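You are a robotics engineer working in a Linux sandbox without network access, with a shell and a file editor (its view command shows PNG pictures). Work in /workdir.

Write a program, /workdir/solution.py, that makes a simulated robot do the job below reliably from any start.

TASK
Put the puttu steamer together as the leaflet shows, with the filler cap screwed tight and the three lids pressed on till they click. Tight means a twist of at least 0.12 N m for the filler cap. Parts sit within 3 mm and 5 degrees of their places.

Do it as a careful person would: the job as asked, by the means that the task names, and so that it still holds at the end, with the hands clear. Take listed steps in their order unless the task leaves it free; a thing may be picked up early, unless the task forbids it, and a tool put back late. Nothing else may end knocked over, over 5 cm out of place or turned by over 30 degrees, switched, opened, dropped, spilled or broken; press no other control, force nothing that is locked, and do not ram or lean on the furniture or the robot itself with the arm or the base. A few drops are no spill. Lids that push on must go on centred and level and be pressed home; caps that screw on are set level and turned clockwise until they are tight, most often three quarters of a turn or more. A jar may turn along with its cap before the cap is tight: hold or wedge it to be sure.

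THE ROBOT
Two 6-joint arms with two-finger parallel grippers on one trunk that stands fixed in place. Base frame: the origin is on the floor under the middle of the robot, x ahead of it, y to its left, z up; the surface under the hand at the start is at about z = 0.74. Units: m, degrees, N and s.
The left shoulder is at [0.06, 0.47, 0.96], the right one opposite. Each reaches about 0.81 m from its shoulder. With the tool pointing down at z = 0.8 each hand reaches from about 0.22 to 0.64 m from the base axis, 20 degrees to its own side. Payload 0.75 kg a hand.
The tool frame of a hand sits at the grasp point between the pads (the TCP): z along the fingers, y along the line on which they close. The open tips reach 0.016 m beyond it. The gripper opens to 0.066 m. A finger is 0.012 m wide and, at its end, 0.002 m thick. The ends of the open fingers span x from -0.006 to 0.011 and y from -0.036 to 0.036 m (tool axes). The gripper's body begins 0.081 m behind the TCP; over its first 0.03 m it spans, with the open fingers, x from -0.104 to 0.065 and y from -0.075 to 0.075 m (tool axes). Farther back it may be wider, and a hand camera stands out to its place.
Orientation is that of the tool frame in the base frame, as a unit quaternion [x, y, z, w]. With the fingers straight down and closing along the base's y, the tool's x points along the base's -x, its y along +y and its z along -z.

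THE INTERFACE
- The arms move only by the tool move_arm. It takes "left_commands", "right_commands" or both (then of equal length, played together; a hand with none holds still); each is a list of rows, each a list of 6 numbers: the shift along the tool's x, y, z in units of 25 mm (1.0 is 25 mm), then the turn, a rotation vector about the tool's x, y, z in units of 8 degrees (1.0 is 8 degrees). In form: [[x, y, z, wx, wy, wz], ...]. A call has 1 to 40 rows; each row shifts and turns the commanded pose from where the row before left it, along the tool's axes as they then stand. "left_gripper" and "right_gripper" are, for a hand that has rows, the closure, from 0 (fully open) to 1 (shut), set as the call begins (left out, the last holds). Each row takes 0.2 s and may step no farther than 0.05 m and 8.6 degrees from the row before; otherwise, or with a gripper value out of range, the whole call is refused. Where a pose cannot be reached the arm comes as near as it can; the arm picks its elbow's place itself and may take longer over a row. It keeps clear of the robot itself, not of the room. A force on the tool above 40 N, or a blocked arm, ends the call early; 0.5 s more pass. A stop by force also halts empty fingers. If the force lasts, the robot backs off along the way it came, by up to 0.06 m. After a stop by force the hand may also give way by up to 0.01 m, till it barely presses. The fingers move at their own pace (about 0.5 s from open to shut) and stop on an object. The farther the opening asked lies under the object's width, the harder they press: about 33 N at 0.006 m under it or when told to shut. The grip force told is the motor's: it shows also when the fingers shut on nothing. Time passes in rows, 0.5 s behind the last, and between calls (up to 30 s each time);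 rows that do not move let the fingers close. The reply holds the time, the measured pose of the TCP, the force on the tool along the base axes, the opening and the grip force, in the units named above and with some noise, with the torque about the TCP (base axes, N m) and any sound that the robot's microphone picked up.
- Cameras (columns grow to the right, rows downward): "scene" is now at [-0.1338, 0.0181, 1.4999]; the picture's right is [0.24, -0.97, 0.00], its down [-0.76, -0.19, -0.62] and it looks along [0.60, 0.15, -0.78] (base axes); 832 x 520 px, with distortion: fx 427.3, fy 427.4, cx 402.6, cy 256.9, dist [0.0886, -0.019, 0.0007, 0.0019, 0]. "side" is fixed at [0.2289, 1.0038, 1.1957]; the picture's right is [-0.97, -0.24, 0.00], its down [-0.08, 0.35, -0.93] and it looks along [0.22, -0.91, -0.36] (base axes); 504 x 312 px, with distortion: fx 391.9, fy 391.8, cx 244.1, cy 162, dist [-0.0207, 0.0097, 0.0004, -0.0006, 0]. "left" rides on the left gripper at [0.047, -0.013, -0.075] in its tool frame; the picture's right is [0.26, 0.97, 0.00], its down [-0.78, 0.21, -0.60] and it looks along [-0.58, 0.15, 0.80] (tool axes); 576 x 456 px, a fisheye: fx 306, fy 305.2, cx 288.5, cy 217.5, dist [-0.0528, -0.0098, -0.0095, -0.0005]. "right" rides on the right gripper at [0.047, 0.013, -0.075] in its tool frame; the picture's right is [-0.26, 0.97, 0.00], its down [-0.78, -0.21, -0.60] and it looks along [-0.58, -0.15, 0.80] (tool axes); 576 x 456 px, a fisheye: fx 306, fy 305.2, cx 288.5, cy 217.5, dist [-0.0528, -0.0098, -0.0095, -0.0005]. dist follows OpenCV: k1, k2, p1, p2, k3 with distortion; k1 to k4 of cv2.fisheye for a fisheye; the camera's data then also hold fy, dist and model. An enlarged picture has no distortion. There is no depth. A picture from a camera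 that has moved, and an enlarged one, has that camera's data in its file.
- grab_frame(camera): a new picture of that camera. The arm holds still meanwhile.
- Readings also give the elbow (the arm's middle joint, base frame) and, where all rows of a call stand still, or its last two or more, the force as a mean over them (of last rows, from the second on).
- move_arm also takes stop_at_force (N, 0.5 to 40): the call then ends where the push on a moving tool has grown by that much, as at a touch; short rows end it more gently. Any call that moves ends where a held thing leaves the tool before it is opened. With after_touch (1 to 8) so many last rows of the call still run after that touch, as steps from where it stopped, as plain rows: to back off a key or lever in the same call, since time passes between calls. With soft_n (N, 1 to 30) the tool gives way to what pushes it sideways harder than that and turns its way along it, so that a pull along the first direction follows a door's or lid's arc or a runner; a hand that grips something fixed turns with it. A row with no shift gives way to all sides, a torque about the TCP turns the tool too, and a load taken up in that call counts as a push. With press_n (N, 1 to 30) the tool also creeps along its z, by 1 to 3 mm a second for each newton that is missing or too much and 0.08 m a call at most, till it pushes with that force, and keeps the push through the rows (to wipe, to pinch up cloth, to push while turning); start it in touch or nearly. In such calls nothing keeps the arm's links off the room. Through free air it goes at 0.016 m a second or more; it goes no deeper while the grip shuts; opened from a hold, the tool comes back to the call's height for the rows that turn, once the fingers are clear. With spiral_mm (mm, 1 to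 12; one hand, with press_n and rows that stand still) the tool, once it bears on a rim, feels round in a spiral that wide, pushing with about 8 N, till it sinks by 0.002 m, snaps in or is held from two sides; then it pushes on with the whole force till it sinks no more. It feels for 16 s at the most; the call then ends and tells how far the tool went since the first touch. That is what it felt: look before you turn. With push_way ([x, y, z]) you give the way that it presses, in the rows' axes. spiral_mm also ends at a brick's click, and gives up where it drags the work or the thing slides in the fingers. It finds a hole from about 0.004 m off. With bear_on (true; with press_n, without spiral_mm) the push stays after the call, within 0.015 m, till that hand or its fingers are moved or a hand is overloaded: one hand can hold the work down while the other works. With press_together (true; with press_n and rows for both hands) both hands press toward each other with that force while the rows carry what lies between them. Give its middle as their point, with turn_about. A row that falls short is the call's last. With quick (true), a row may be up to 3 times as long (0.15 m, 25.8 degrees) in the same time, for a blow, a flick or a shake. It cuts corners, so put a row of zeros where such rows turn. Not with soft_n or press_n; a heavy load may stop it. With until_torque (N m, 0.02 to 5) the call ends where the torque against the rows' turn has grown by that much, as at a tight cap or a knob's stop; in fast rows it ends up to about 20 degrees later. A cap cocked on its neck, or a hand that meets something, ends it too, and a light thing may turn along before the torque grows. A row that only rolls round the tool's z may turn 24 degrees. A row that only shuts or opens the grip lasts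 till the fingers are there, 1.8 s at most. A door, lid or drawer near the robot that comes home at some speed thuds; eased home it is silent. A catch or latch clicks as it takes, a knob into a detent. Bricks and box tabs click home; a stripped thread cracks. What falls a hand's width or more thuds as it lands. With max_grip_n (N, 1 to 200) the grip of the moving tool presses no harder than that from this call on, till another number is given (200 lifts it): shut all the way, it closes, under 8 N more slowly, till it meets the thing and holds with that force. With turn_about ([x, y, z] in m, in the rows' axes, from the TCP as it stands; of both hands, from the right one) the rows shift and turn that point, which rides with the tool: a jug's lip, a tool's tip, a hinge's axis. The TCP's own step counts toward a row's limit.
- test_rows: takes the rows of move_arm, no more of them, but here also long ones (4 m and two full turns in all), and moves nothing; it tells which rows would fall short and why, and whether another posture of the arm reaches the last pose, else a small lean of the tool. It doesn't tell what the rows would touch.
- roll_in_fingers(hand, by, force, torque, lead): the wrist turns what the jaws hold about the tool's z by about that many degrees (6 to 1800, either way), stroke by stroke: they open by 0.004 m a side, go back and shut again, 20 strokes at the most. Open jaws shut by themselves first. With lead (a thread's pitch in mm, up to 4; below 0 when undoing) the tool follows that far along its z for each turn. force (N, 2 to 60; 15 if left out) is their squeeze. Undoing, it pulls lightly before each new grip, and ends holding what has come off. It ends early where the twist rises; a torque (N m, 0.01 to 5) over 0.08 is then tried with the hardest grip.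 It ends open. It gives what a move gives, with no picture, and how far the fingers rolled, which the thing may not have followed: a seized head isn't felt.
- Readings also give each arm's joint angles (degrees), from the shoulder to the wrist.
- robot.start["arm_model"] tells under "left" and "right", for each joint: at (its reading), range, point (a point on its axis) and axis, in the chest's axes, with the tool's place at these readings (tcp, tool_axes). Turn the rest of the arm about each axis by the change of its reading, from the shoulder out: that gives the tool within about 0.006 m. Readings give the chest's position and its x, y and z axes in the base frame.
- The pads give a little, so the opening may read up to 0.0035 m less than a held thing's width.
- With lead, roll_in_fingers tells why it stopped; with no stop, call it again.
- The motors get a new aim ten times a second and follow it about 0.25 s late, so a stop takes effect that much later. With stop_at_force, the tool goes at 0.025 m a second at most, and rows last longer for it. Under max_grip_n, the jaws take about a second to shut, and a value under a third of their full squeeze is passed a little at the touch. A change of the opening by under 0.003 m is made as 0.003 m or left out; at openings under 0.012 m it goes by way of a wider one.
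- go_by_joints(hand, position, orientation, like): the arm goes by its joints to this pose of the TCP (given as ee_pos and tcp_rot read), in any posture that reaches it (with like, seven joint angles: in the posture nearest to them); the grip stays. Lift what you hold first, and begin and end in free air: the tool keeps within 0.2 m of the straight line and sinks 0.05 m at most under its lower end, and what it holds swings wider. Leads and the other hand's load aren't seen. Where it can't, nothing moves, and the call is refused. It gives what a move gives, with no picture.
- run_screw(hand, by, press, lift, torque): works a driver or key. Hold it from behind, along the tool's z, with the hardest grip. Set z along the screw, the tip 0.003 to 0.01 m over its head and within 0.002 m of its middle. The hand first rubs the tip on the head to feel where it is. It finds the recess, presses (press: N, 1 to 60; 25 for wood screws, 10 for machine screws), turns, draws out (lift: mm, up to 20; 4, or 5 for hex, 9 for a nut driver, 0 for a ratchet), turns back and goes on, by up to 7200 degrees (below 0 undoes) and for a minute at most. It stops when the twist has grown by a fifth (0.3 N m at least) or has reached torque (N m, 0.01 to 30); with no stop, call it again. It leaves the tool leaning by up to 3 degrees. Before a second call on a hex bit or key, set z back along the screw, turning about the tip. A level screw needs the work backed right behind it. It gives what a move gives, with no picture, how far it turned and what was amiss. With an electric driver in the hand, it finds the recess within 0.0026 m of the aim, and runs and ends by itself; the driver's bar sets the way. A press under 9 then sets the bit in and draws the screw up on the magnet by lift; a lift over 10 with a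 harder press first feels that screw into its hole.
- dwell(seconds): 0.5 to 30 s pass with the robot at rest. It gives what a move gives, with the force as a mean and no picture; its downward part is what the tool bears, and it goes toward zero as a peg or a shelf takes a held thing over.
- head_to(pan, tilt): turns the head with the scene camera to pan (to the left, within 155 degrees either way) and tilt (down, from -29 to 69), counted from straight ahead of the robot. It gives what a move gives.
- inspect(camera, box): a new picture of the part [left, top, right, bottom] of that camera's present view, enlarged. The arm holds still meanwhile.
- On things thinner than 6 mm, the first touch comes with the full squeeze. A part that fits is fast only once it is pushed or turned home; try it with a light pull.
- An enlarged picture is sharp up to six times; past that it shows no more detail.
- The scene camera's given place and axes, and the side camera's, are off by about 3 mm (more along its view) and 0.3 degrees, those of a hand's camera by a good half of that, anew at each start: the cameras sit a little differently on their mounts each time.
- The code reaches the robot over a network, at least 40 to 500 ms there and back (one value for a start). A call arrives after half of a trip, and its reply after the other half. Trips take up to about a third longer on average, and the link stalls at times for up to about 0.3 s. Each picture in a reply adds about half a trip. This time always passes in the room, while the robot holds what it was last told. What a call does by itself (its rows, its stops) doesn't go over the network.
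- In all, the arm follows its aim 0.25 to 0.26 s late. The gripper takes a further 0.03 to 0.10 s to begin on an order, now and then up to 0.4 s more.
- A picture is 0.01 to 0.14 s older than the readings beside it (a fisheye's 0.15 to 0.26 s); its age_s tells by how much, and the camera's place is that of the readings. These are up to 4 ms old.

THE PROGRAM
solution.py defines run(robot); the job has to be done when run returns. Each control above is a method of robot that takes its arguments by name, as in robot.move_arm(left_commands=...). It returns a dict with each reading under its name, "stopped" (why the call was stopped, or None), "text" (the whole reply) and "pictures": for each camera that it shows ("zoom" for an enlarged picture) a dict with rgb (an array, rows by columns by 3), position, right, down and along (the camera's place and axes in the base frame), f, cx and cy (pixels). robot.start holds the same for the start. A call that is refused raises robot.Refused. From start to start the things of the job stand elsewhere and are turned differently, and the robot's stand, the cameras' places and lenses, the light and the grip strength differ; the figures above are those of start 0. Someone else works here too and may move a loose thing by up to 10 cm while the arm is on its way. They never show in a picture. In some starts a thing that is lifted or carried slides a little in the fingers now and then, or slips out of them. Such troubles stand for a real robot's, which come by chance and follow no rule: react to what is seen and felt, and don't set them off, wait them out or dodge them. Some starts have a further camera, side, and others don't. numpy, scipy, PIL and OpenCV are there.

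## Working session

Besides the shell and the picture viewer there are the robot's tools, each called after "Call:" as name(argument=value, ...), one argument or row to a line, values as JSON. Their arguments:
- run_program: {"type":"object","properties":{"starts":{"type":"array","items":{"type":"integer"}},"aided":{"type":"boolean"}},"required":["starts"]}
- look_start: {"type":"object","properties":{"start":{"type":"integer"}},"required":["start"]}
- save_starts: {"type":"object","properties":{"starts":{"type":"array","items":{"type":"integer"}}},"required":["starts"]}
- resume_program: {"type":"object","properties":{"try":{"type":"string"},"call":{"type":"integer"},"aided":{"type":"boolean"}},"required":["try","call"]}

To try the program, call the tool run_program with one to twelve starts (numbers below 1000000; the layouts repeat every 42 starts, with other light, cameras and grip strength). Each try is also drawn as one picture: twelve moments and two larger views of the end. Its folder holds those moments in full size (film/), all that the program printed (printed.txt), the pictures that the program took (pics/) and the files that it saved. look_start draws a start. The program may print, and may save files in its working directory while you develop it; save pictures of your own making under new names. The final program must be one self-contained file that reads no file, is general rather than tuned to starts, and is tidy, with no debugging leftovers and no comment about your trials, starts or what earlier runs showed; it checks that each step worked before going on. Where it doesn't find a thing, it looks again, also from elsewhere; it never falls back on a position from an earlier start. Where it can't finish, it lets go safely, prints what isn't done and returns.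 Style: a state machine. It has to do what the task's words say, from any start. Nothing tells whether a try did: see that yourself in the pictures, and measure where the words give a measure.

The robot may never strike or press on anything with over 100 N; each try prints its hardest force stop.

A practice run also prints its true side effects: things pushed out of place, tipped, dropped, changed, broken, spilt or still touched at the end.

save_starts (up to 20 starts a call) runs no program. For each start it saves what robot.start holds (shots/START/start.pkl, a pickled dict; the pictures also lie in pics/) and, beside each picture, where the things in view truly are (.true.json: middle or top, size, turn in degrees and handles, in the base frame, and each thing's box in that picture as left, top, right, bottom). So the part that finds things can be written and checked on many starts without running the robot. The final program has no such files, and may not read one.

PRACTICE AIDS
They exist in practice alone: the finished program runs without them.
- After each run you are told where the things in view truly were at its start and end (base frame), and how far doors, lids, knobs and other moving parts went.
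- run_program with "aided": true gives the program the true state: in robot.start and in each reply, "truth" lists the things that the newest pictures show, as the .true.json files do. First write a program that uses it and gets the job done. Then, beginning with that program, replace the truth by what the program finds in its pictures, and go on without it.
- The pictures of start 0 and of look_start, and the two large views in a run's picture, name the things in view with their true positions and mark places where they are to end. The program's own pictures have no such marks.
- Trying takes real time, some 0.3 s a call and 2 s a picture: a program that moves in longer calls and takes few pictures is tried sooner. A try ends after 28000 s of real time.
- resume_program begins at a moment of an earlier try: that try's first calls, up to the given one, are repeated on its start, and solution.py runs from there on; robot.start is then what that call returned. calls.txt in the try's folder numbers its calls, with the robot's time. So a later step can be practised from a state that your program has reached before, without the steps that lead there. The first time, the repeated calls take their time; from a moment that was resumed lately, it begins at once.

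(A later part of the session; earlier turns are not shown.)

```bash
cd /workdir; cat src/30_vision.py
```

```text
# ---------------------------------------------------------------- pictures, and fitting the parts' edges to them

def camera_pose(pic):
    axes = Rotation.from_matrix(np.column_stack([pic["right"], pic["down"], pic["along"]]))
    return pose(pic["position"], axes.as_matrix())


class View:
    """A picture and the frame of its camera. free marks the pixels that may show parts."""

    def __init__(self, pic, camera):
        self.rgb, self.camera = pic["rgb"], camera
        self.size = np.array(self.rgb.shape[1::-1])
        self.f = np.array([pic["f"], pic.get("fy", pic["f"])])
        self.centre = np.array([pic["cx"], pic["cy"]])
        self.dist, self.fisheye = pic.get("dist"), pic.get("model") == "fisheye"
        self.free = np.zeros(self.rgb.shape[:2], np.uint8)
        self.free[3:-3, 3:-3] = 1
        if self.fisheye:
            rows, cols = np.indices(self.free.shape)
            self.free[np.hypot(cols - self.centre[0], rows - self.centre[1]) > 0.96 * self.f[0]] = 0
        self.image = np.sqrt(self.rgb.astype(np.float32) + 12) * 24
        self.smooth = cv2.GaussianBlur(self.image, (0, 0), 0.7)
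        self.maps = {}

    def project(self, points):
        c = apply(inverse(self.camera.T), points)
        if self.fisheye:
            r = norm(c[..., :2]) + 1e-12
            angle = np.minimum(np.arctan2(r, c[..., 2]), 1.3)
            xy = c[..., :2] * (angle * np.polyval(np.r_[self.dist[::-1], 1], angle ** 2) / r)[..., None]
        else:
            xy = c[..., :2] / np.maximum(c[..., 2:], 1e-3)
            if self.dist is not None:
                k1, k2, p1, p2, k3 = self.dist
                x, y = np.clip(xy[..., 0], -1.8, 1.8), np.clip(xy[..., 1], -1.8, 1.8)
                r2 = x * x + y * y
                gain = 1 + r2 * (k1 + r2 * (k2 + r2 * k3))
                xy = np.stack([x * gain + 2 * p1 * x * y + p2 * (r2 + 2 * x * x),
                               y * gain + 2 * p2 * x * y + p1 * (r2 + 2 * y * y)], -1)
        return xy * self.f + self.centre

    def shows(self, uv):
        at = np.clip(np.round(uv).astype(int), 0, self.size - 1)
        return self.free[at[..., 1], at[..., 0]] > 0

    def cover(self, points, margin):
        """Rule out the part of the picture that a convex body with these corners takes up."""
        hull = cv2.convexHull(np.clip(self.project(points), -9999, 9999).astype(np.int32))
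        cv2.fillConvexPoly(self.free, hull, 0)
        cv2.polylines(self.free, [hull], True, 0, 2 * margin)

    def edge_maps(self, blur):
        """For each of eight directions, how surely (0 to 1) an edge across it lies near each pixel."""
        if blur not in self.maps:
            if 0 not in self.maps:
                soft = cv2.GaussianBlur(self.image, (0, 0), 1.0)
                dx, dy = cv2.Sobel(soft, -1, 1, 0) / 8, cv2.Sobel(soft, -1, 0, 1) / 8
                xx, yy, xy = (dx * dx).sum(2), (dy * dy).sum(2), (dx * dy).sum(2)
                way, strength = 0.5 * np.arctan2(2 * xy, xx - yy), np.hypot(xx - yy, 2 * xy)
                sure = strength / (strength + 20 + 12 * np.median(strength))
                self.maps[0] = [(sure * np.cos(way - k * np.pi / 8) ** 12).astype(np.float32) for k in range(8)]
            disc = cv2.getStructuringElement(cv2.MORPH_ELLIPSE, (2 * (blur // 2) + 1,) * 2)
            maps = np.array([cv2.GaussianBlur(cv2.dilate(m, disc), (0, 0), 0.5 * blur) for m in self.maps[0]])
            maps[:, self.free == 0] = 0.2
            self.maps[blur] = maps
        return self.maps[blur]

    def edges_across(self, uv, normal, reach):
        """The edges on a line across each point: offsets in pixels, and how sure each is (0 where there is none)."""
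        steps = np.arange(-reach - 1.5, reach + 1.6, 0.5)
        line = steps[None, :, None] * normal[:, None]
        along = normal[:, ::-1] * (1, -1)
        colour = sum(cv2.remap(self.smooth, ((uv + k * along)[:, None] + line).astype(np.float32), None,
                               cv2.INTER_LINEAR, borderMode=cv2.BORDER_REPLICATE) for k in (-1.5, 0, 1.5)) / 3
        slope = norm(colour[:, 4:] - colour[:, :-4])
        before, here, after = slope[:, :-2], slope[:, 1:-1], slope[:, 2:]
        peak = (here >= before) & (here > after)
        offset = steps[3:-3] + 0.25 * peak * (before - after) / np.minimum(before - 2 * here + after, -1e-6)
        return offset, peak * here ** 2 / (here ** 2 + 14 * here + 150)


class Trace:
    """The edge points of a part that a view should show, some pixels apart, and how they move with the part."""

    def __init__(self, view, part, points, ways, weights):
        self.view, self.part, self.weights = view, part, weights
        self.uv = view.project(points)
        slope = np.stack(view.project(points + 1e-5 * np.eye(3)[:, None]) - self.uv, -1) / 1e-5
        self.normal = unit((slope @ ways[..., None])[..., 0])[:, ::-1] * (1, -1)
        self.motion = np.concatenate([slope, np.cross((points - part.pos)[:, None], slope)], -1)

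    def moves(self, twists):
        return (self.motion.reshape(-1, 6).astype(np.float32) @ twists.astype(np.float32)).reshape(len(self.uv), 2, -1)

    def scores(self, twists, blur):
        """How much of it lies on edges after each of the twists (in columns)."""
        moves = self.moves(twists)
        cols, rows = (np.clip(moves[:, k] + self.uv[:, k, None] + 0.5, 0, self.view.size[k] - 1).astype(int) for k in (0, 1))
        way = np.round(np.arctan2(self.normal[:, 1], self.normal[:, 0]) * 8 / np.pi).astype(int) % 8
        return self.weights @ self.view.edge_maps(blur)[way[:, None], rows, cols]


def traces(view, parts, others, pixels):
    """The traces of the parts in a view, without what they and the others hide."""
    eye, found = view.camera.pos, []
    for index, part in enumerate(parts):
        points, ways, weights = part.outline(eye, pixels * norm(part.at(20) - eye) / view.f[0] / MM)
        found.append((points, ways, weights, np.full(len(points), index)))
    columns = [np.concatenate(column) for column in zip(*found)]
    keep = view.shows(view.project(columns[0]))
    for part in list(parts) + list(others):
        keep[keep] = ~part.hides(columns[0][keep], eye)
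    chosen = [keep & (columns[3] == index) for index in range(len(parts))]
    return [Trace(view, part, *(column[mine] for column in columns[:3]))
            for part, mine in zip(parts, chosen) if mine.sum() >= 4]


class Fit:
    """Corrects the belief till the edges of the parts lie on those in the views. The others only hide things."""

    def __init__(self, views, parts, others=()):
        self.views, self.parts, self.others = views, parts, others
        self.belief = parts[0].belief
        self.start = self.belief.x.copy()
        self.root = np.linalg.cholesky(self.belief.cov + 1e-14 * np.eye(len(self.start)))
        self.u, self.cov = np.zeros(len(self.start)), np.eye(len(self.start))
        self.hits = []

    def traces(self, pixels):
        """Each trace with the twist of its part against its camera per standard deviation."""
        return [(trace, trace.part.slope_against(view.camera) @ self.root)
                for view in self.views for trace in traces(view, self.parts, self.others, pixels)]

    def move(self, step):
        self.u = self.u + step
        self.belief.x[:] = self.start + self.root @ self.u

    def search(self, rounds=7, draws=2000):
        """Find the edges roughly, anywhere within the belief's uncertainty."""
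        random, lines = np.random.default_rng(0), self.traces(9)
        if not lines:
            return self
        sway = sum(slope.T @ np.einsum("pia,pib->ab", trace.motion, trace.motion) @ slope / len(trace.uv)
                   for trace, slope in lines)
        size, ways = np.linalg.eigh(sway)
        ways = ways[:, size > 1.5][:, -14:]
        cov = 1.5 * np.eye(ways.shape[1])
        for _ in range(rounds if ways.size else 0):
            tries = np.linalg.cholesky(cov) @ random.standard_normal((len(cov), draws))
            tries[:, 0] = 0
            score, widest = -0.5 * ((tries + (self.u @ ways)[:, None]) ** 2).sum(0), 0
            for trace, slope in lines:
                twists = slope @ ways @ tries
                swept = np.median(trace.moves(twists[:, :50]).std(2))
                score += trace.scores(twists, int(np.clip(swept / 3.5, 1, 5)))
                widest = max(widest, swept)
            best = tries[:, np.argsort(-score)[:30]]
            self.move(ways @ best[:, 0])
            cov = 0.02 * (best - best[:, :1]) @ (best - best[:, :1]).T + 0.1 * cov
            if widest < 1.5:
                break
            lines = self.traces(9)
        return self

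    def refine(self, widths=(3.0, 1.8, 1.2, 1.0)):
        """Lay the edges exactly."""
        for width in widths:
            lines = [(trace, slope, (trace.normal[..., None] * trace.motion).sum(1))
                     + trace.view.edges_across(trace.uv, trace.normal, np.ceil(3 * width))
                     for trace, slope in self.traces(4)]
            step = np.zeros(len(self.u))
            for _ in range(4):
                matrix, pull, self.hits = np.eye(len(step)), -self.u, []
                for trace, slope, across, offset, sure in lines:
                    miss = offset - (across @ (slope @ step))[:, None]
                    merit = sure * np.exp(-0.5 * (miss / width) ** 2)
                    pick = np.arange(len(merit)), merit.argmax(1)
                    weighted = across.T * trace.weights * merit[pick] / (3 * width ** 2)
                    matrix += slope.T @ (weighted @ across) @ slope
                    pull = pull + slope.T @ (weighted @ offset[pick])
                    self.hits.append((trace, (sure * (abs(miss) < 1.2)).max(1) > 0.2))
                step = np.linalg.solve(matrix, pull)
            self.cov = np.linalg.inv(matrix)
            self.move(step)
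        return self

    def match(self, part=None, view=None):
        """The share of the edges in sight that were found, and how many points are in sight."""
        mine = [(trace.weights, hit) for trace, hit in self.hits if part in (None, trace.part) and view in (None, trace.view)]
        if not mine:
            return 0.0, 0
        weights, hit = (np.concatenate(column) for column in zip(*mine))
        return weights @ hit / weights.sum(), len(hit)

    def merit(self):
        return sum(trace.weights @ (hit - 0.5) for trace, hit in self.hits)

    def accept(self):
        self.move(0)
        cov = self.root @ self.cov @ self.root.T
        self.belief.cov[:] = (cov + cov.T) / 2

    def undo(self):
        self.belief.x[:] = self.start
```

```bash
cd /workdir; cat src/50_scene.py
```

```text
# ---------------------------------------------------------------- finding the parts and keeping track of them

WORK_AREA = (0.18, 0.74), (-0.45, 0.69)
BOARD_HEIGHT = 0.75
STANDING = spread((2.5, 2.5, 0.4), (0.15, 0.15, 1.0))


class Scene:
    """The arms, the cameras and the parts that have been found."""

    def __init__(self, robot):
        self.robot, self.belief = robot, Belief()
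        self.left, self.right = self.arms = [Arm(robot, self.belief, name) for name in ("left", "right")]
        self.head, self.board = Frame(self.belief), Frame(self.belief)
        self.board.put(None, pose(UP * BOARD_HEIGHT), spread((0, 0, 5), 0))
        self.parts, self.doubted = [], set()
        self.missing = [Part(self.belief, kind) for kind, count in COUNT.items() for _ in range(count)]
        self.overview = None

    def all(self, kind):
        return [part for part in self.parts if part.kind == kind]

    # -- pictures

    def aim_head(self):
        way = np.r_[np.mean(WORK_AREA, 1), BOARD_HEIGHT] - self.robot.start["pictures"]["scene"]["position"]
        self.robot.head_to(pan=float(np.degrees(np.arctan2(way[1], way[0]))),
                           tilt=float(np.degrees(np.arctan2(-way[2], norm(way[:2])))))
        self.robot.dwell(seconds=0.5)
        pic = self.robot.grab_frame(camera="scene")["pictures"]["scene"]
        self.head.put(None, camera_pose(pic), spread(3, 0.3))
        self.overview = View(pic, self.head)

    def zoom(self, points):
        """An enlarged picture from the head that takes in these points, without what the arms hide."""
        uv, size = self.overview.project(points), self.overview.size
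        half = np.minimum(max((np.ptp(uv, axis=0) / size).max(), 1 / 6), 1) * size / 2
        middle = np.clip((uv.min(0) + uv.max(0)) / 2, half, size - half)
        box = np.r_[middle - half, middle + half].round().astype(int).tolist()
        view = View(self.robot.inspect(camera="scene", box=box)["pictures"]["zoom"], self.head)
        for arm in self.arms:
            places = arm.chain(arm.q + arm.play(arm.q))[0]
            for piece in finger_pieces(arm.gap) + [box_points(box) for box in BODY]:
                view.cover(apply(arm.T, piece.reshape(-1, 3)), 3)
            for link in (places[1:3], places[2:4]):
                view.cover(padded(link, 0.045), 3)
        return view

    def zoom_on(self, parts, margin=0.015):
        return self.zoom(padded(np.vstack([part.skin for part in parts]), margin))

    def hand_view(self, arm):
        view = View(self.robot.grab_frame(camera=arm.name)["pictures"][arm.name], arm.camera)
        for piece in finger_pieces(arm.gap):
            view.cover(apply(arm.T, piece.reshape(-1, 3)), 4)
        return view

    # -- the search

    def stand(self, part, pos, cov=STANDING, yaw=0.0):
        part.put(self.board, pose(np.r_[pos[:2], self.board.pos[2]], spin(2, yaw)), cov)

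    def spots(self, view, part, area):
        """The places in an area where the view has most edges like those of the part, if it were shifted there."""
        cell, grid, eye = 0.05, np.linspace(-0.025, 0.025, 21), view.camera.pos
        twists = np.zeros((6, grid.size ** 2))
        twists[:2] = np.reshape(np.meshgrid(grid, grid), (2, -1))
        found, was = [], part.T
        for x, y in itertools.product(*(np.arange(low + cell / 2, high + cell / 2, cell) for low, high in area)):
            part.put(part.parent, pose((x, y, was[2, 3]), was[:3, :3]), part.slack)
            points, ways, weights = part.outline(eye, 14 if part.kind in ("pot", "plate") else 6)
            keep = ~part.hides(points, eye)
            if part.kind == "plate":
                keep &= abs(norm((points - part.pos)[:, :2]) - 0.05) > 0.03
            trace = Trace(view, part, points[keep], ways[keep], weights[keep])
            scores = trace.scores(twists, 2) / trace.weights.sum()
            found.append((scores.max(), np.array([x, y]) + twists[:2, scores.argmax()]))
        part.put(part.parent, was, part.slack)
        return sorted(found, key=lambda spot: -spot[0])

    def fit_standing(self, view, part, place):
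        """Fit a part that stands near this place; the pose and the share of its edges that were found."""
        results = []
        for yaw in np.radians(np.arange(0, 120, 15) if part.kind == "plate" else [0]):
            self.stand(part, place, spread((2.5, 2.5, 3), (0.15, 0.15, 6 * (part.kind == "plate"))), yaw)
            fit = Fit([view], [part], self.near(part)).search(3, 300).refine((2.0, 1.3, 1.0))
            results.append((self.evidence(fit), part.T))
            fit.undo()
        return max(results, key=lambda result: result[0])

    @staticmethod
    def evidence(fit):
        """The share of a single part's edges that were found, less if most of it is out of sight."""
        (view,), (part,), (match, count) = fit.views, fit.parts, fit.match()
        eye = view.camera.pos
        points = part.outline(eye, 4 * norm(part.at(20) - eye) / view.f[0] / MM)[0]
        return match * min(1.0, 0.5 + 0.7 * count / (~part.hides(points, eye)).sum()) * (count > 25)

    def near(self, part):
        return [other for other in self.parts if other is not part and norm(other.middle - part.middle) < 0.3]

    def overlaps(self, part):
        core = (part.skin + part.middle) / 2
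        return any(other.distance(part.skin).min() < -0.004 or norm(other.middle - core).min() < 0.6 * RADIUS[other.kind] * MM
                   for other in self.near(part))

    def confirm(self, part, T, view, least):
        """Count a part that may stand at T as found if it does; without a view, a close look is taken."""
        part.put(self.board, T, spread((3, 3, 5), (0.3, 0.3, 2 * (part.kind == "plate"))))
        if self.overlaps(part):
            return False
        view = view or self.zoom_on([part])
        fit = Fit([view], [part], self.near(part)).search().refine()
        found, evidence = part.T, self.evidence(fit)
        sunk = part.kind == "tube" and part.pos[2] < self.board.pos[2] - 0.006
        fit.undo()
        note("confirm", part.kind, found[:3, 3], (evidence, fit.match()[1]))
        if evidence < least:
            return False
        if not sunk:
            ray = found[:3, 3] - self.head.pos
            level = found[:3, 3] + ray * (self.board.pos[2] - found[2, 3]) / ray[2]
            self.stand(part, level, yaw=np.arctan2(found[1, 0], found[0, 0]))
        else:
            part.put(self.board, found, spread(4, 0.3))
        Fit([view], [part], self.near(part)).search().refine().accept()
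        self.missing.remove(part)
        self.parts.append(part)
        return True

    def tiles(self):
        """Pictures from the head that cover the work area, each with its piece of that."""
        cuts = [np.linspace(low, high, 1 + int(np.ceil((high - low) / most))) for (low, high), most in zip(WORK_AREA, (0.3, 0.4))]
        areas = [(across, along) for across in zip(cuts[0], cuts[0][1:]) for along in zip(cuts[1], cuts[1][1:])]
        return [(self.zoom(padded(np.array(list(itertools.product(*area, (0.75, 0.87)))), 0.06)), area) for area in areas]

    def find(self, tiles, least=0.8):
        """Search the pictures for the missing parts, standing upright."""
        for kind in COUNT:
            wanted = [part for part in self.missing if part.kind == kind]
            if not wanted:
                continue
            self.stand(wanted[0], (0, 0))
            spots = sorted((spot + (view,) for view, area in tiles for spot in self.spots(view, wanted[0], area)),
                           key=lambda spot: -spot[0])
            places, fits = [], []
            for score, place, view in spots:
                self.stand(wanted[0], place)
                if score > 0.45 and len(places) < len(wanted) + 4 and all(norm(place - other) > 0.012 for other in places) \
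                        and not self.overlaps(wanted[0]):
                    places.append(place)
                    fits.append(self.fit_standing(view, wanted[0], place) + (view,))
                    if sum(fit[0] > 0.9 for fit in fits) == len(wanted):
                        break
            for match, T, view in sorted(fits, key=lambda fit: -fit[0]):
                plain = match > 0.92 and kind not in ("pot", "plate", "tube")
                if wanted and match > least and self.confirm(wanted[0], T, view if plain else None, least - 0.1):
                    wanted.pop(0)

    # -- keeping track

    def pile(self, part):
        """The part and those that it bears."""
        return [other for other in self.parts if part in other.stack]

    def lose(self, part):
        for rider in self.pile(part):
            self.parts.remove(rider)
            self.missing.append(rider)

    def look(self, focus, arm=None, head=True, least=0.55, else_at=()):
        """Correct the belief from fresh pictures; tells whether the parts in focus were about where they should be,
        or the first of them at one of the other poses given."""
        views = ([self.hand_view(arm)] if arm else []) + ([self.zoom_on(focus)] if head and focus else [])
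        if len(else_at):
            self.pick_pose(views, focus[0], [focus[0].T] + list(else_at))
        return self.explain(views, focus, least)

    def pick_pose(self, views, part, poses):
        """Put a part at the pose near which it fits the views best; the first will do if it fits well."""
        merits = []
        for T in poses:
            part.put(part.parent, T, part.slack)
            fit = Fit(views, self.pile(part), self.near(part)).search(5, 600).refine((2.0, 1.3, 1.0))
            match, count = fit.match()
            merits.append(match - 1 / np.sqrt(count + 1))
            fit.undo()
            note("pose", part.kind, match, count)
            if merits[-1] > 0.78:
                break
        part.put(part.parent, poses[np.argmax(merits)], part.slack)

    def explain(self, views, focus, least):
        """Fit the parts to the views, allowing those in focus more and more freedom till they match."""
        for part in self.parts:
            part.loosen(spread(0.04, 0.01))
        cov, fits = self.belief.cov.copy(), []
        for freedom in (0, 1, 3):
            for part in {bearer for part in focus for bearer in part.stack}:
                part.loosen(freedom ** 2 * part.slack)
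            fit = Fit(views, self.parts).search(8, 2000 * (1 + freedom)).refine()
            each = [fit.match(part, view) for part in focus + [None] for view in views]
            seen = all(match > 0.55 or count < 40 for match, count in map(fit.match, focus)) \
                and all(match > least and count > 15 for match, count in map(fit.match, focus[:1])) and fit.match()[0] > 0.55
            note("look", fit, focus, seen, freedom)
            fit.undo()
            self.belief.cov[:] = cov
            if seen:
                fits.append((fit.merit() - 5 * freedom, fit))
                if all(match > 0.75 - 10 / max(count, 1) for match, count in each):
                    break
        if fits:
            fit = max(fits, key=lambda pair: pair[0])[1]
            fit.accept()
            self.doubted |= {part for part in self.parts if fit.match(part)[0] < 0.3 and fit.match(part)[1] > 60}
        return bool(fits)

    def retrace(self, plate):
        """Find the plate on the pot again, after it has turned or both have been moved."""
        pot, area = plate.parent, np.add.outer(plate.pos[:2], (-0.125, 0.125))
        place = self.spots(self.zoom(padded(plate.skin, 0.11)), plate, area)[0][1]
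        self.stand(pot, pot.pos[:2] + place - plate.pos[:2], yaw=pot.yaw)
        return self.look([plate], else_at=plate.T @ pose(rot=spin(2, np.radians(sorted(range(-180, 180, 10), key=abs)[1:]))))

    def review(self):
        """With the arms aside: give up the parts that are gone from their places, and search for all that are missing."""
        for plate in self.all("plate"):
            if isinstance(plate.parent, Part) and (self.look([plate], least=0.7) or self.retrace(plate)):
                self.doubted -= set(plate.stack)
        tiles = self.tiles()
        fit = Fit([view for view, _ in tiles], self.parts).refine()
        fit.undo()
        for part in list(self.parts):
            match, count = fit.match(part)
            exposed = part.parent is self.board and len(self.pile(part)) == 1 or part.kind == "tube"
            if part in self.parts and (exposed and match < 0.6 and count > 30 or part in self.doubted) \
                    and not isinstance(part.stack[-1].parent, Arm) and not self.look([part]):
                note("lost", part.kind, part.pos, match, count)
                self.lose(part)
        self.doubted = set()
        self.find(tiles)
```

```bash
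cd /workdir; cat src/40_arm.py
```

```text
# ---------------------------------------------------------------- the arms

UPPER_ARM, FOREARM, HAND = 0.30594, 0.3, 0.1998
ELBOW_BEND = np.radians(11.31)
JOINT_RANGE = np.radians([[-175, 175], [-92.7, 81.3], [-9.3, 166.7], [-175, 175], [-105, 126], [-175, 175]])
OPEN = 0.066
BRISK = 0.2  # m/s; faster moves need quick rows
CAMERA_ON_LEFT_HAND = pose((0.0471, -0.0128, -0.0745), spin(2, np.radians(-14.83)) @ spin(1, np.radians(-36.65)) @ spin(2, np.pi / 2))
STIFFNESS = np.array([63.0, 370.0, 330.0, 15.0, 55.0, 15.0])  # N m per radian
FRICTION = np.radians([0.14, 0.68, 0.38, 0.15, 0.24, 0.14])  # how far a moving joint trails its aim
LOADED = np.radians([0.0, 0.066, 0.0, 0.0, 0.0, 0.0])  # and how much farther per N m of weight beyond 8
SAG = np.radians([0.0, 0.112, 0.02, 0.78, 0.42, 0.0])  # how far it hangs under its aim, per N m of weight
DROOP = np.radians([0.0, 0.0, 0.22, 0.0, 0.05, 0.0])  # and with no weight
CREEP = np.array([5.0, 22.0, 20.0])  # s in which the first three joints creep up to an aim within their friction

# A finger's sections (z, x from, x to, thickness) and the boxes of the gripper's body (x, y, z ranges), mm in tool axes.
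FINGER = np.array([(16, -4, 8, 2), (-15, -14, 18, 13), (-42, -23, 27, 23), (-55, -25, 35, 26), (-80, -22, 24, 26)])
FINGERTIPS = np.array([2, 0, 16]) * MM
BODY = [((-33, 33), (-75, 75), (-125, -81)), ((-35, 35), (-50, 50), (-215, -125)),
        ((25, 67), (-33, 33), (-115, -72)), ((-104, -25), (-30, 30), (-140, -83))]


def finger_pieces(gap):
    """The corners of convex pieces that make up the two fingers, in the tool's frame."""
    sections = [np.array([(x * MM, side * (gap / 2 + y * MM), z * MM) for x in (x0, x1) for y in (0, thick)])
                for side in (1, -1) for z, x0, x1, thick in FINGER]
    return [np.linspace(sections[k], sections[k + 1], 7) for k in range(len(sections) - 1) if k != len(FINGER) - 1]


def finger_points(gap):
    corners = np.concatenate(finger_pieces(gap))
    return np.concatenate([corners, (corners[:, :2] + corners[:, 2:]) / 2], 1).reshape(-1, 3)


def box_points(box):
    grid = np.stack(np.meshgrid(*(np.linspace(low, high, (high - low) // 15 + 2) for low, high in box)), -1).reshape(-1, 3)
    return grid[((grid == grid.min(0)) | (grid == grid.max(0))).any(1)] * MM


BODY_POINTS = np.vstack([box_points(box) for box in BODY])


class Arm:
    """One arm. Its angles q are those that the motors read; T is where the tool truly is thought to be."""

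    def __init__(self, robot, belief, name):
        self.robot, self.belief, self.name = robot, belief, name
        self.side = 1 if name == "left" else -1
        self.shoulder = np.round(np.add(robot.start["arm_model"][name]["point"][1], robot.start["chest position"]), 3)
        self.slot = belief.slot(13)
        belief.cov[self.slot, self.slot] = np.diag(np.r_[np.radians([1.2, 0.8, 0.8, 2.5, 1.2, 2.5, 0.04, 0.06, 0.4, 0.6]), [0.5 * MM] * 3] ** 2)
        self.read(robot.start)
        self.aim = self.q.copy()
        self.bias, self.closure, self.sure = -DROOP, 0.0, False
        self.load, self.parked, self.heard = None, False, ""
        mirror = np.diag([1, self.side, 1, 1]) @ CAMERA_ON_LEFT_HAND @ np.diag([self.side, 1, 1, 1])
        self.camera = Frame(belief)
        self.camera.put(self, self.T @ mirror, spread(1.5, 0.2))

    # -- geometry

    def chain(self, q):
        """For true angles: each joint's place and axis, and the tool's pose."""
        place, rot, places, axes = self.shoulder + 0 * q[..., :3], np.eye(3), [], []
        for k, (axis, length) in enumerate(zip((2, 1, 1, 2, 1, 2), (0, UPPER_ARM, FOREARM, 0, 0, HAND))):
            rot = rot @ spin(axis, q[..., k])
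            places.append(place)
            axes.append(rot[..., axis])
            place = place + length * rot[..., 2]
        return np.stack(places, -2), np.stack(axes, -2), pose(place, rot)

    def angles(self, T):
        """The true angles for tool poses, with the elbow up; NaN where the arm is too short."""
        wrist = T[..., :3, 3] - HAND * T[..., :3, 2] - self.shoulder
        way, span = np.arctan2(wrist[..., 1], wrist[..., 0]), norm(wrist)
        cosine = (span ** 2 - UPPER_ARM ** 2 - FOREARM ** 2) / (2 * UPPER_ARM * FOREARM)
        elbow = np.arccos(np.where(abs(cosine) < 1, cosine, np.nan))
        lean = np.arccos(wrist[..., 2] / span) - np.arctan2(FOREARM * np.sin(elbow), UPPER_ARM + FOREARM * np.cos(elbow))
        rest = np.swapaxes(spin(2, way) @ spin(1, lean + elbow), -1, -2) @ T[..., :3, :3]
        return np.stack([way, lean, elbow, np.arctan2(rest[..., 1, 2], rest[..., 0, 2]),
                         np.arccos(np.clip(rest[..., 2, 2], -1, 1)), np.arctan2(rest[..., 2, 1], -rest[..., 2, 0])], -1)

    def jacobian(self, q):
        places, axes, T = self.chain(q)
        return np.hstack([np.cross(axes, T[:3, 3] - places), axes]).T

    def weight_torques(self, q):
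        places, axes, T = self.chain(q)
        masses = ((places[..., 2, :], 0.9, 1), (places[..., 3, :], 1.0, 2), (T[..., :3, 3] - 0.12 * T[..., :3, 2], 0.9, 4))
        return sum((np.cross(at[..., None, :] - places, -9.8 * mass * UP) * axes).sum(-1) * (np.arange(6) <= last)
                   for at, mass, last in masses)

    def play(self, q):
        """By how much the true angles differ from those that are read."""
        error = self.belief.x[self.slot]
        return error[:6] + self.weight_torques(q) * np.r_[0, error[6:10], 0]

    def tool(self, q):
        return shifted(self.chain(q + self.play(q))[2], self.belief.x[self.slot][10:])

    def solve(self, T):
        """The readings at which the tool truly is at T."""
        true = self.angles(shifted(T, -self.belief.x[self.slot][10:]))
        return true - self.play(true - self.play(true))

    @property
    def T(self):
        key = self.q.tobytes() + self.belief.x[self.slot].tobytes()
        if key != self.known[0]:
            self.known = key, self.tool(self.q)
        return self.known[1]

    @property
    def pos(self):
        return self.T[:3, 3]

    def slope(self):
        jacobian, out = self.jacobian(self.q + self.play(self.q)), np.zeros((6, len(self.belief.x)))
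        out[:, self.slot] = np.hstack([jacobian, (jacobian * self.weight_torques(self.q))[:, 1:5], np.eye(6, 3)])
        return out

    # -- motion

    def read(self, reply):
        mine = {key[len(self.name) + 1:]: value for key, value in reply.items() if key.startswith(self.name + "_")}
        q = np.radians(np.delete(mine["joint angles"], 2)) * (-self.side, 1, 1, -self.side, 1, -self.side)
        q[1:3] += ELBOW_BEND, -ELBOW_BEND
        told = pose(mine["ee_pos"], Rotation.from_quat(mine["tcp_rot"]).as_matrix())
        weighted = self.jacobian(q).T * (25, 25, 25, 1, 1, 1)
        self.q = q + np.linalg.solve(weighted @ self.jacobian(q) + np.eye(6), weighted @ twist_between(self.chain(q)[2], told))
        self.gap, self.force, self.torque = mine["finger_gap"], np.array(mine["contact_force"]), np.array(mine["ft_torque"])
        self.known = None, None

    def call(self, control, **arguments):
        reply = getattr(self.robot, control)(**arguments)
        self.read(reply)
        self.heard += str(reply.get("heard", ""))
        self.belief.cov[self.slot, self.slot] += np.diag(np.r_[np.radians([0.006] * 3 + [0.012] * 3), [0] * 4, [0.05 * MM] * 3] ** 2)
        return reply

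    def take_over(self):
        """In free air: make sure of the pose that the motors aim at, which rows only change relatively."""
        self.aim = self.q + self.hang(self.q)
        T = self.chain(self.aim)[2]
        self.call("go_by_joints", hand=self.name, position=T[:3, 3].tolist(),
                  orientation=Rotation.from_matrix(T[:3, :3]).as_quat().tolist())
        self.sure = True

    def send(self, aims, **options):
        """Give the motors these angles, one set a row."""
        options[self.name + "_gripper"] = self.closure
        for first in range(0, len(aims), 40):
            poses = self.chain(np.vstack([self.aim, aims[first:first + 40]]))[2]
            steps = [inverse(before) @ after for before, after in zip(poses, poses[1:])]
            options[self.name + "_commands"] = [np.r_[step[:3, 3] / 0.025, np.degrees(rotvec(step[:3, :3])) / 8].tolist()
                                                for step in steps]
            reply = self.call("move_arm", **options)
            before, self.aim = self.aim, np.array(aims[first:first + 40][-1])
            if reply["stopped"] and "until_torque" in options:
                self.aim, self.sure = np.r_[before[:5], self.q[5] + self.torque[2] / STIFFNESS[5]], False
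                break
            if reply["stopped"]:
                self.aim, self.sure = self.q + self.hang(self.q), False
                raise Trouble(f"the {self.name} arm was stopped: {reply['stopped']}")
        return reply

    def hang(self, q):
        """The lead at which no joint is strained."""
        return self.bias - SAG * self.weight_torques(q)

    def friction(self, q):
        return FRICTION + LOADED * (abs(self.weight_torques(q)) - 8)

    def pressing(self, q, force):
        """The aim at which the tool, held up at the posture q, pushes straight down with that force."""
        lead = -force * self.jacobian(q)[2] / STIFFNESS
        return q + self.hang(q) + lead + np.clip(4 * lead, -FRICTION, FRICTION)

    def relax(self):
        self.send([self.q + self.hang(self.q)] * 2)

    def roll_to(self, angle, pace, **options):
        """Turn the last joint alone to that angle, by pace degrees a row."""
        goal = np.r_[self.aim[:5], np.radians(angle)]
        rows = int(np.ceil(abs(angle - np.degrees(self.aim[5])) / pace))
        return self.send(np.vstack([np.linspace(self.aim, goal, rows + 1)[1:], goal]), **options)

    def dip(self, angle):
        """Sink by the shoulder alone, which strays less than a move of all joints."""
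        start, lead = self.q + self.hang(self.q), np.eye(6)[1] * self.friction(self.q)
        goal = start + np.eye(6)[1] * angle
        self.send(np.vstack([np.linspace(start + lead, goal + lead, 5), goal + lead, goal + lead, goal]))

    def paced(self, path, speed, room):
        """Postures along a path, one a row, that start and end gently and are slow where there is little room."""
        fine = np.vstack([np.linspace(a, b, 12 + int(abs(b - a).max() / 0.02))[:-1] for a, b in zip(path, path[1:])] + [path[-1]])
        poses = self.chain(fine)[2]
        turned = np.arccos(np.clip(((poses[1:, :3, :3] * poses[:-1, :3, :3]).sum((1, 2)) - 1) / 2, -1, 1))
        rows = np.maximum(norm(np.diff(poses[:, :3, 3], axis=0)) / (0.2 * speed), turned / (0.33 if speed > BRISK else min(0.12, 2.5 * speed)))
        if room:
            rows /= np.clip(minimum_filter1d(room(fine[1:]), 7) / 0.03, 0.45, 1) ** 2
        clock = np.r_[0, np.cumsum(rows + 1e-9)]
        count = np.arange(1, np.ceil(clock[-1] + 1.2) + 1)
        times = np.cumsum(np.minimum(1, 0.45 * np.minimum(count, count[::-1])))
        return np.column_stack([np.interp(times * clock[-1] / times[-1], clock, joint) for joint in fine.T])

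    def follow(self, legs, speed, free=True, room=None):
        """Go along these legs of readings, leading each joint by its friction, and come to rest unstrained."""
        path = self.q[None]
        for leg in legs:
            path = np.vstack([path, self.paced(np.vstack([path[-1], leg]), speed, room)])
        steps = np.diff(path, axis=0)
        way = np.sign(steps) * (np.ptp(path, axis=0) > 0.4 * FRICTION.min())
        aims = path[1:] + self.hang(path[1:]) + way * self.friction(path[1:])
        first = np.linspace(self.aim, aims[0] - steps[0], 2 + int(abs(aims[0] - steps[0] - self.aim).max() / 0.03))[1:]
        self.send(np.vstack([first, aims, aims[-1], aims[-1], path[-1] + self.hang(path[-1])]), quick=speed > BRISK)
        note("followed", speed, free, *np.degrees([path[-1], path[-1] - self.q, steps.sum(0), steps[-1], aims[-1] - self.q, self.bias]))
        if free:
            moved = abs(steps[-3:].sum(0)) > 1.5 * FRICTION
            self.bias += 0.25 * moved * np.clip(path[-1] - self.q, -0.01, 0.01)

    def lines(self, *goals):
        """Legs of readings that take the tool straight from here to each of these poses in turn."""
        legs = []
        for start, goal in zip((self.T,) + goals, goals):
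            twist = twist_between(start, goal)
            shares = np.linspace(0, 1, 2 + int(norm(twist[:3]) / 0.01 + norm(twist[3:]) / 0.05))[1:]
            legs.append(self.solve(np.array([pose(start[:3, 3] + s * twist[:3], turn(s * twist[3:]) @ start[:3, :3]) for s in shares])))
        path = np.vstack([self.q] + legs)
        if not within_range(path[1:], 0.5).all() or abs(np.diff(path, axis=0)).max() > 1:
            raise Trouble(f"the {self.name} arm doesn't reach there")
        return legs

    def settle(self, point, goal, across, along):
        """Bring a point of the tool's frame that near to the goal, across and in height."""
        boost, friction, leeway = np.ones(3), self.friction(self.q)[:3], np.array([across, across, along])
        for _ in range(8):
            now, before = apply(self.T, point), self.q[:3]
            miss = (goal - now) / leeway
            if norm(miss) < 1:
                break
            slope = carried(self.jacobian(self.q), now - self.pos)[:3, :3] / leeway[:, None]
            step = np.linalg.pinv(slope * (1, 0, 1)) @ miss  # the shoulder only moves by jumps, so do without it if that will do
            if norm(slope @ step - miss) > 0.7:
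                step = np.linalg.solve(slope, miss)
            jump = abs(step) > FRICTION[:3] * (0.5, 0.05, 0.5)
            lead = np.where(jump, step + np.sign(step) * friction * boost, 0.85 * np.clip(step * CREEP / 2, -friction, friction))
            rest = self.q + self.hang(self.q)
            self.send([rest + np.pad(lead, (0, 3))] * (4 if jump.any() else 11) + [rest + np.pad(step, (0, 3))])
            note("settle", miss * leeway / MM, np.degrees(step), np.degrees(lead), np.degrees(self.q[:3] - before))
            boost = np.where(jump & ((self.q[:3] - before) * step < 0.4 * step ** 2), boost + 0.25, 1)

    def pause(self, rows, **options):
        return self.send([self.aim] * rows, **options)

    def set_opening(self, gap):
        """The fingers go there during the next move."""
        self.closure = float(np.clip(1 - gap / OPEN, 0, 1))

    def open_to(self, gap):
        self.set_opening(gap)
        self.pause(1)

    def shut(self, force):
        self.closure, self.heard = 1.0, ""
        self.pause(5 if force < 8 else 2, max_grip_n=force)


def within_range(q, margin):
    return ((q > JOINT_RANGE[:, 0] + np.radians(margin)) & (q < JOINT_RANGE[:, 1] - np.radians(margin))).all(-1)
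```

```bash
cd /workdir; cat src/60_plan.py
```

```text
# ---------------------------------------------------------------- planning grips and ways

# How each part is held: that point along the finger lies at that height on the part, with the tips no lower than
# floor (mm); the opening before and the force; the leans of the tool to choose from, best first (degrees; below 0
# the camera is on the upper side, from where it sees down through the part).
Grip = namedtuple("Grip", "pad height floor width opening force leans")
GRIPS = {
    "plate": Grip(4, 27, 13, 18, 34, 40, (0, 10, -10, 20, -20)),
    "cap": Grip(8, 9.5, 2, 25.8, 42, 30, (0, -15, 15, 30, -30)),
    "ring": Grip(14, 5, 1.2, 5.7, 18, 200, (0, -10, 10, -20, 20, 30)),
    "tube": Grip(0, 135, 100, 50, 66, 25, (-30, -38, -22, -46, 20, 30, 40, 50)),
    "sleeve": Grip(2, 37, 15, 59.6, 66, 15, (-30, -22, -38, -46, 20, 30, 40, 50)),
    "sieve": Grip(5, 118, 100, 10.8, 32, 25, (-30, -38, -46, -54, 30, 40, 50, 60)),
    "lid": Grip(8, 21, 11.5, 15.8, 34, 40, (-20, -30, 10, 20, 30, -40, 40, 50)),
}
# What fits closely is hooked on: held askew with its low side beyond the rim, drawn against that and then swung down.
# For each stage: its height over the rim, its shift toward the high side (mm) and its tilt (degrees).
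HOOKS = {
    "ring": [(14, -4.5, 22), (3, -4.5, 22), (2, 0.5, 22), (-3.8, 0.7, 4)],
    "sleeve": [(16, -5, 22), (4.5, -5, 22), (4.5, 4, 22), (-8, 4, 3), (-14, 0, 0)],
    "lid": [(16, -5, 22), (4.5, -5, 22), (4.5, 3, 22), (-4, 3, 0), (-4, 0, 0)],
}
HOVER = 0.03
RING_WALL = 25.1
Seat = namedtuple("Seat", "holder offset stroke spare within yaws")
Way = namedtuple("Way", "cost lean yaw q short")
ANY_YAW = np.radians(np.arange(0, 360, 10))


def hold_for(kind, lean):
    """The part's pose in the tool's frame when it is held with that lean."""
    grip, lean = GRIPS[kind], np.radians(lean)
    height = max(grip.height, grip.floor + (16 - grip.pad) * np.cos(lean) + 6 * abs(np.sin(lean)))
    aside = {"cap": (0, 0), "ring": (2, -RING_WALL)}.get(kind, (2, 0))  # the cap on the wrist's axis, the soft ring by its wall
    return pose(np.r_[aside, grip.pad] * MM) @ inverse(pose(UP * height * MM, spin(1, np.pi - lean)))


def presented(part):
    """The pose in which the fingers take a part, and the turns about its axis to choose from."""
    if part.kind != "ring" or part.axis[2] > 0.98 or not isinstance(part.parent, Part):
        return part.T, ANY_YAW
    high = unit(-part.axis * (1, 1, 0))  # a ring that hangs on a nozzle is taken by its high side, and the pinch levels it
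    tilt = 0.14 * (high @ unit(part.parent.pos - part.pos) > 0.2)  # away from the cap
    rot = turn(tilt * np.cross(high, UP)) @ np.column_stack([np.cross(high, UP), high, UP])
    pinched = part.middle + RING_WALL * MM * swing(UP, part.axis) @ high
    pinched[2] = part.parent.at(NOZZLE_TOP + 1.3 + 10 * tilt)[2]
    return pose(pinched - rot @ (0, RING_WALL, HEIGHT["ring"] / 2) * MM, rot), np.radians([0, 8, -8, 16, -16])


def strain(q):
    """A cost for postures near a limit or a singularity; infinite for those that won't do."""
    degrees = np.degrees(q)
    cost = (np.maximum(40 - degrees[..., 2], 0) / 15) ** 2 + (np.maximum(30 - degrees[..., 4], 0) / 12) ** 2 \
        + (degrees[..., 3] / 40) ** 2 + abs(degrees[..., 5]) / 2000 + (np.maximum(abs(degrees[..., 5]) - 160, 0) / 12) ** 2
    return np.where(within_range(q, 5) & (degrees[..., 2] > 15) & (degrees[..., 4] > 10), cost, np.inf)


class Planner:
    def __init__(self, scene):
        self.scene, self.failed = scene, []

    def distance(self, points, parts, most=0.03):
        """For each set of points, how near it comes to the parts."""
        least = np.full(len(points), most)
        low, high = points.min((0, 1)), points.max((0, 1))
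        for part in parts:
            middle, reach = part.middle, part.extent + most
            if norm(middle - np.clip(middle, low, high)) < reach:
                close = ((points - middle) ** 2).sum(-1) < reach ** 2
                if close.any():
                    np.minimum.at(least, np.nonzero(close)[0], part.distance(points[close]))
        return least

    def clearance(self, arm, q, gap, held=None, hold=None, met=()):
        """At each posture, how near the arm and what it holds come to other things, and the hand to what is to be met."""
        tools = arm.tool(q)
        places = arm.chain(q + arm.play(q))[0]
        forearm = places[:, 3, None] + np.linspace(0, 1, 12)[:, None] * (places[:, 2] - places[:, 3])[:, None]
        hand = apply(tools, np.vstack([finger_points(gap), BODY_POINTS]))
        load = [apply(tools @ hold, SKIN[held.kind])] if held else []
        parts = [part for part in self.scene.parts if part is not held]
        others, touched = [part for part in parts if part not in met], [part for part in parts if part in met]
        ground = min([self.scene.board.pos[2]] + [part.skin[:, 2].min() for part in touched])
        wide = [self.distance(points, others) for points in [hand] + load] + [self.distance(forearm, parts, 0.08) - 0.045]
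        if not met:
            wide += [points[..., 2].min(1) - ground for points in [hand] + load]
        return np.min(wide, 0), np.minimum(self.distance(hand, touched), hand[..., 2].min(1) - ground + 0.002)

    def ways(self, arm, target, hold, yaws, heights, check, lean=None, tries=7):
        """The best few ways to have a part, held so, at the target and at the heights above it."""
        tools = target @ pose(rot=spin(2, yaws)) @ inverse(hold)
        q = arm.solve(shifted(tools[:, None], heights[:, None] * UP))
        costs = strain(q).max(1) + np.where(abs(np.diff(q, axis=1)).max((1, 2)) < 1, 0, np.inf)
        for failed in self.failed:
            costs += 1.5 * (abs(q[:, -1] - failed).max(1) < 0.25)
        found, order = [], np.argsort(costs)
        for k in np.r_[order[::3], order[1::3], order[2::3]] if lean == 0 or lean is None else order:
            if np.isfinite(costs[k]) and sum(way.cost < costs[k] + 1 for way in found) < tries:
                cost, short = check(q[k])
                if np.isfinite(cost):
                    found.append(Way(costs[k] + cost, lean, yaws[k], q[k], short))
        return sorted(found, key=lambda way: way.cost)

    def ways_to_take(self, arm, part, lean):
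        hung = part.kind == "ring" and isinstance(part.parent, Part)
        met = part.stack + self.scene.all("cap") * hung

        def check(q):
            wide, close = self.clearance(arm, q, GRIPS[part.kind].opening * MM, met=met)
            return (crowding(wide.min()) if wide.min() > 0.004 and close.min() > -0.001 * hung else np.inf), 0.0

        (target, yaws), hold = presented(part), hold_for(part.kind, lean)
        return self.ways(arm, target, hold, yaws, np.array([0, 0.3, 0.6, 1]) * hover(target @ inverse(hold), part.top), check, lean)

    def met_at(self, seat):
        """What bears a seat, and what is already on its axis."""
        bearers, at = getattr(seat.holder, "stack", [seat.holder]), seat_pose(seat)[:3, 3]
        return bearers + [part for part in self.scene.parts if norm((part.pos - at)[:2]) < 0.01]

    def hooking(self, arm, part, hold, seat, tool, margin):
        """The cost and the tool's poses of the best way to hook a part on, from where the tool holds it level on the rim."""
        level, best = tool @ hold, (np.inf, None)
        inward = unit((arm.shoulder - level[:3, 3]) * (1, 1, 0))
        for high in [unit(tool[:3, 1] * (1, 1, 0))] if part.kind == "ring" else [inward, -inward]:
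            tools = np.array([pose(level[:3, 3] + (up * UP + aside * high) * MM, turn(np.radians(tilt) * np.cross(high, UP)) @ level[:3, :3])
                              for up, aside, tilt in HOOKS[part.kind]]) @ inverse(hold)
            q = arm.solve(tools)
            if within_range(q, 1 + 4 * margin).all() and abs(q - arm.solve(tool)).max() < 0.9:
                wide = self.clearance(arm, q, GRIPS[part.kind].width * MM, part, hold, self.met_at(seat))[0].min()
                cost = min(strain(q).max(), 50) + crowding(wide)
                if wide > 0.001 + 0.003 * margin and cost < best[0]:
                    best = cost, tools
        return best

    def ways_to_seat(self, arm, part, hold, seat, lean=None):
        heights = np.r_[np.arange(0, seat.stroke, 0.006 if seat.spare else 0.012), seat.stroke + np.array([0, 0.6]) * HOVER]
        if part.kind == "ring" and seat.spare:
            heights = heights[-2:]
        met, hooked = self.met_at(seat), part.kind in HOOKS and seat.holder is not self.scene.board

        def check(q):
            wide, close = self.clearance(arm, q, min(OPEN, (GRIPS[part.kind].width + 6) * MM), part, hold, met)
            stop = np.nonzero((wide < 0.004) | (close < {"sieve": 0.0025, "ring": -0.002}.get(part.kind, 0.0005)))[0].max(initial=-1) + 1
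            if stop == len(heights) or heights[stop] > seat.spare:
                return np.inf, 0.0
            tool = arm.tool(q[0])
            if not within_range(arm.solve(shifted(tool, UP * hover(tool, apply(tool @ hold, UP * HEIGHT[part.kind] * MM)[2]))), 3):
                return np.inf, 0.0
            hooking = self.hooking(arm, part, hold, seat, arm.tool(q[-2]), 1)[0] if hooked else 0
            return crowding(wide[stop:]).mean() + (heights[stop] - heights[0]) / 0.012 + 0.3 * hooking, heights[stop]

        return self.ways(arm, seat_pose(seat), hold, seat.yaws, heights, check, lean)

    def transfer(self, arm, part, seat):
        """The best pair of ways to take the part and to seat it, with their cost; None if there is none."""
        best = None
        for rank, lean in enumerate(GRIPS[part.kind].leans):
            if best and best[0] < 0.5 * rank + 1:
                break
            takes = self.ways_to_take(arm, part, lean)
            seats = takes and self.ways_to_seat(arm, part, hold_for(part.kind, lean), seat._replace(yaws=ANY_YAW), lean)
            for take, put in itertools.product(takes, seats):
                askew = abs(wrapped(put.yaw - take.yaw - seat.yaws)).min()
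                cost = 0.5 * rank + take.cost + put.cost + ((take.q[0, 5] - put.q[0, 5]) / 2) ** 2 + (askew / 0.15) ** 2
                if not best or cost < best[0]:
                    best = cost, take, put
        return best

    def route(self, arm, goal):
        """Postures that lead from the present one to the goal, well clear of everything, and the room at any posture."""
        hold = arm.load and inverse(arm.T) @ arm.load.T

        def room(q):
            return self.clearance(arm, q, arm.gap, arm.load, hold)[0]

        ends = np.array([arm.q, goal])
        rooms, tips = room(ends), arm.tool(ends)[:, :3, 3]

        def toll(q):
            tools, left = arm.tool(q), room(q)
            allowed = np.minimum((rooms - 0.002 + 0.06 * norm(tools[:, None, :3, 3] - tips)).min(1), 0.018)
            upright = not arm.load or (tools @ hold)[:, 2, 2] > min(0.8, arm.load.axis[2] - 0.15)
            return np.where(upright & (left >= allowed), 1 + crowding(left - 0.01), np.inf)

        def detours(q, rises, sides):
            shifts = [spin(2, q[0]) @ (-back, aside, up) for up in rises for back in (0, 0.05, 0.11, 0.19) for aside in sides]
            found = arm.solve(shifted(arm.tool(q), np.array(shifts)))
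            return found[np.isfinite(strain(found)) & (abs(found - q).max(1) < 1.8)]

        for sides in ((0,), (0, 0.04, -0.04, 0.1, -0.1)):
            nodes = np.vstack([ends] + [detours(q, (0.005, 0.025, 0.05, 0.09, 0.15, 0.23), sides) for q in ends]
                              + [detours(ends.mean(0), (0.08, 0.16, 0.24), sides)])
            way = cheapest_way(nodes[np.isfinite(toll(nodes)) | (np.arange(len(nodes)) < 2)], toll)
            if way is not None:
                return way, room
        raise Trouble(f"no free way for the {arm.name} arm")


def cheapest_way(nodes, toll):
    """The cheapest way from the first posture to the second by way of the others; toll is a length's cost at a posture."""
    lengths = norm((nodes[:, None] - nodes) * (0.55, 0.55, 0.4, 0.15, 0.25, 0.1)) + 1e-6
    extra = 0.01 * (np.minimum(toll(nodes), 10) - 1)
    costs, checked = 1.1 * lengths + 0.06 + extra + extra[:, None], set()
    for _ in range(600):
        before = dijkstra(costs, indices=1, return_predecessors=True)[1]
        if before[0] < 0:
            break
        route = [0]
        while route[-1] != 1:
            route.append(before[route[-1]])
        unchecked = set(zip(route, route[1:])) - checked
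        if not unchecked:
            return nodes[route[1:]]
        for i, j in unchecked:
            shares = (1 - np.cos(np.linspace(0, np.pi, 5 + int(lengths[i, j] / 0.012)))) / 2
            tolls = toll(nodes[i] + shares[:, None] * (nodes[j] - nodes[i]))
            costs[i, j] = costs[j, i] = 0.06 + lengths[i, j] * np.diff(shares) @ (tolls[1:] + tolls[:-1]) / 2
            checked |= {(i, j), (j, i)}
    return None


def hover(tool, top):
    """How far a tool has to rise from its grip for the fingertips to be well above that height."""
    return max(1.2 * HOVER, top + 0.04 - tool[2, 3])


def crowding(room):
    return (np.maximum(0.02 - room, 0) / 0.008) ** 2


def seat_pose(seat):
    return seat.holder.T @ pose(np.asarray(seat.offset) * MM)
```

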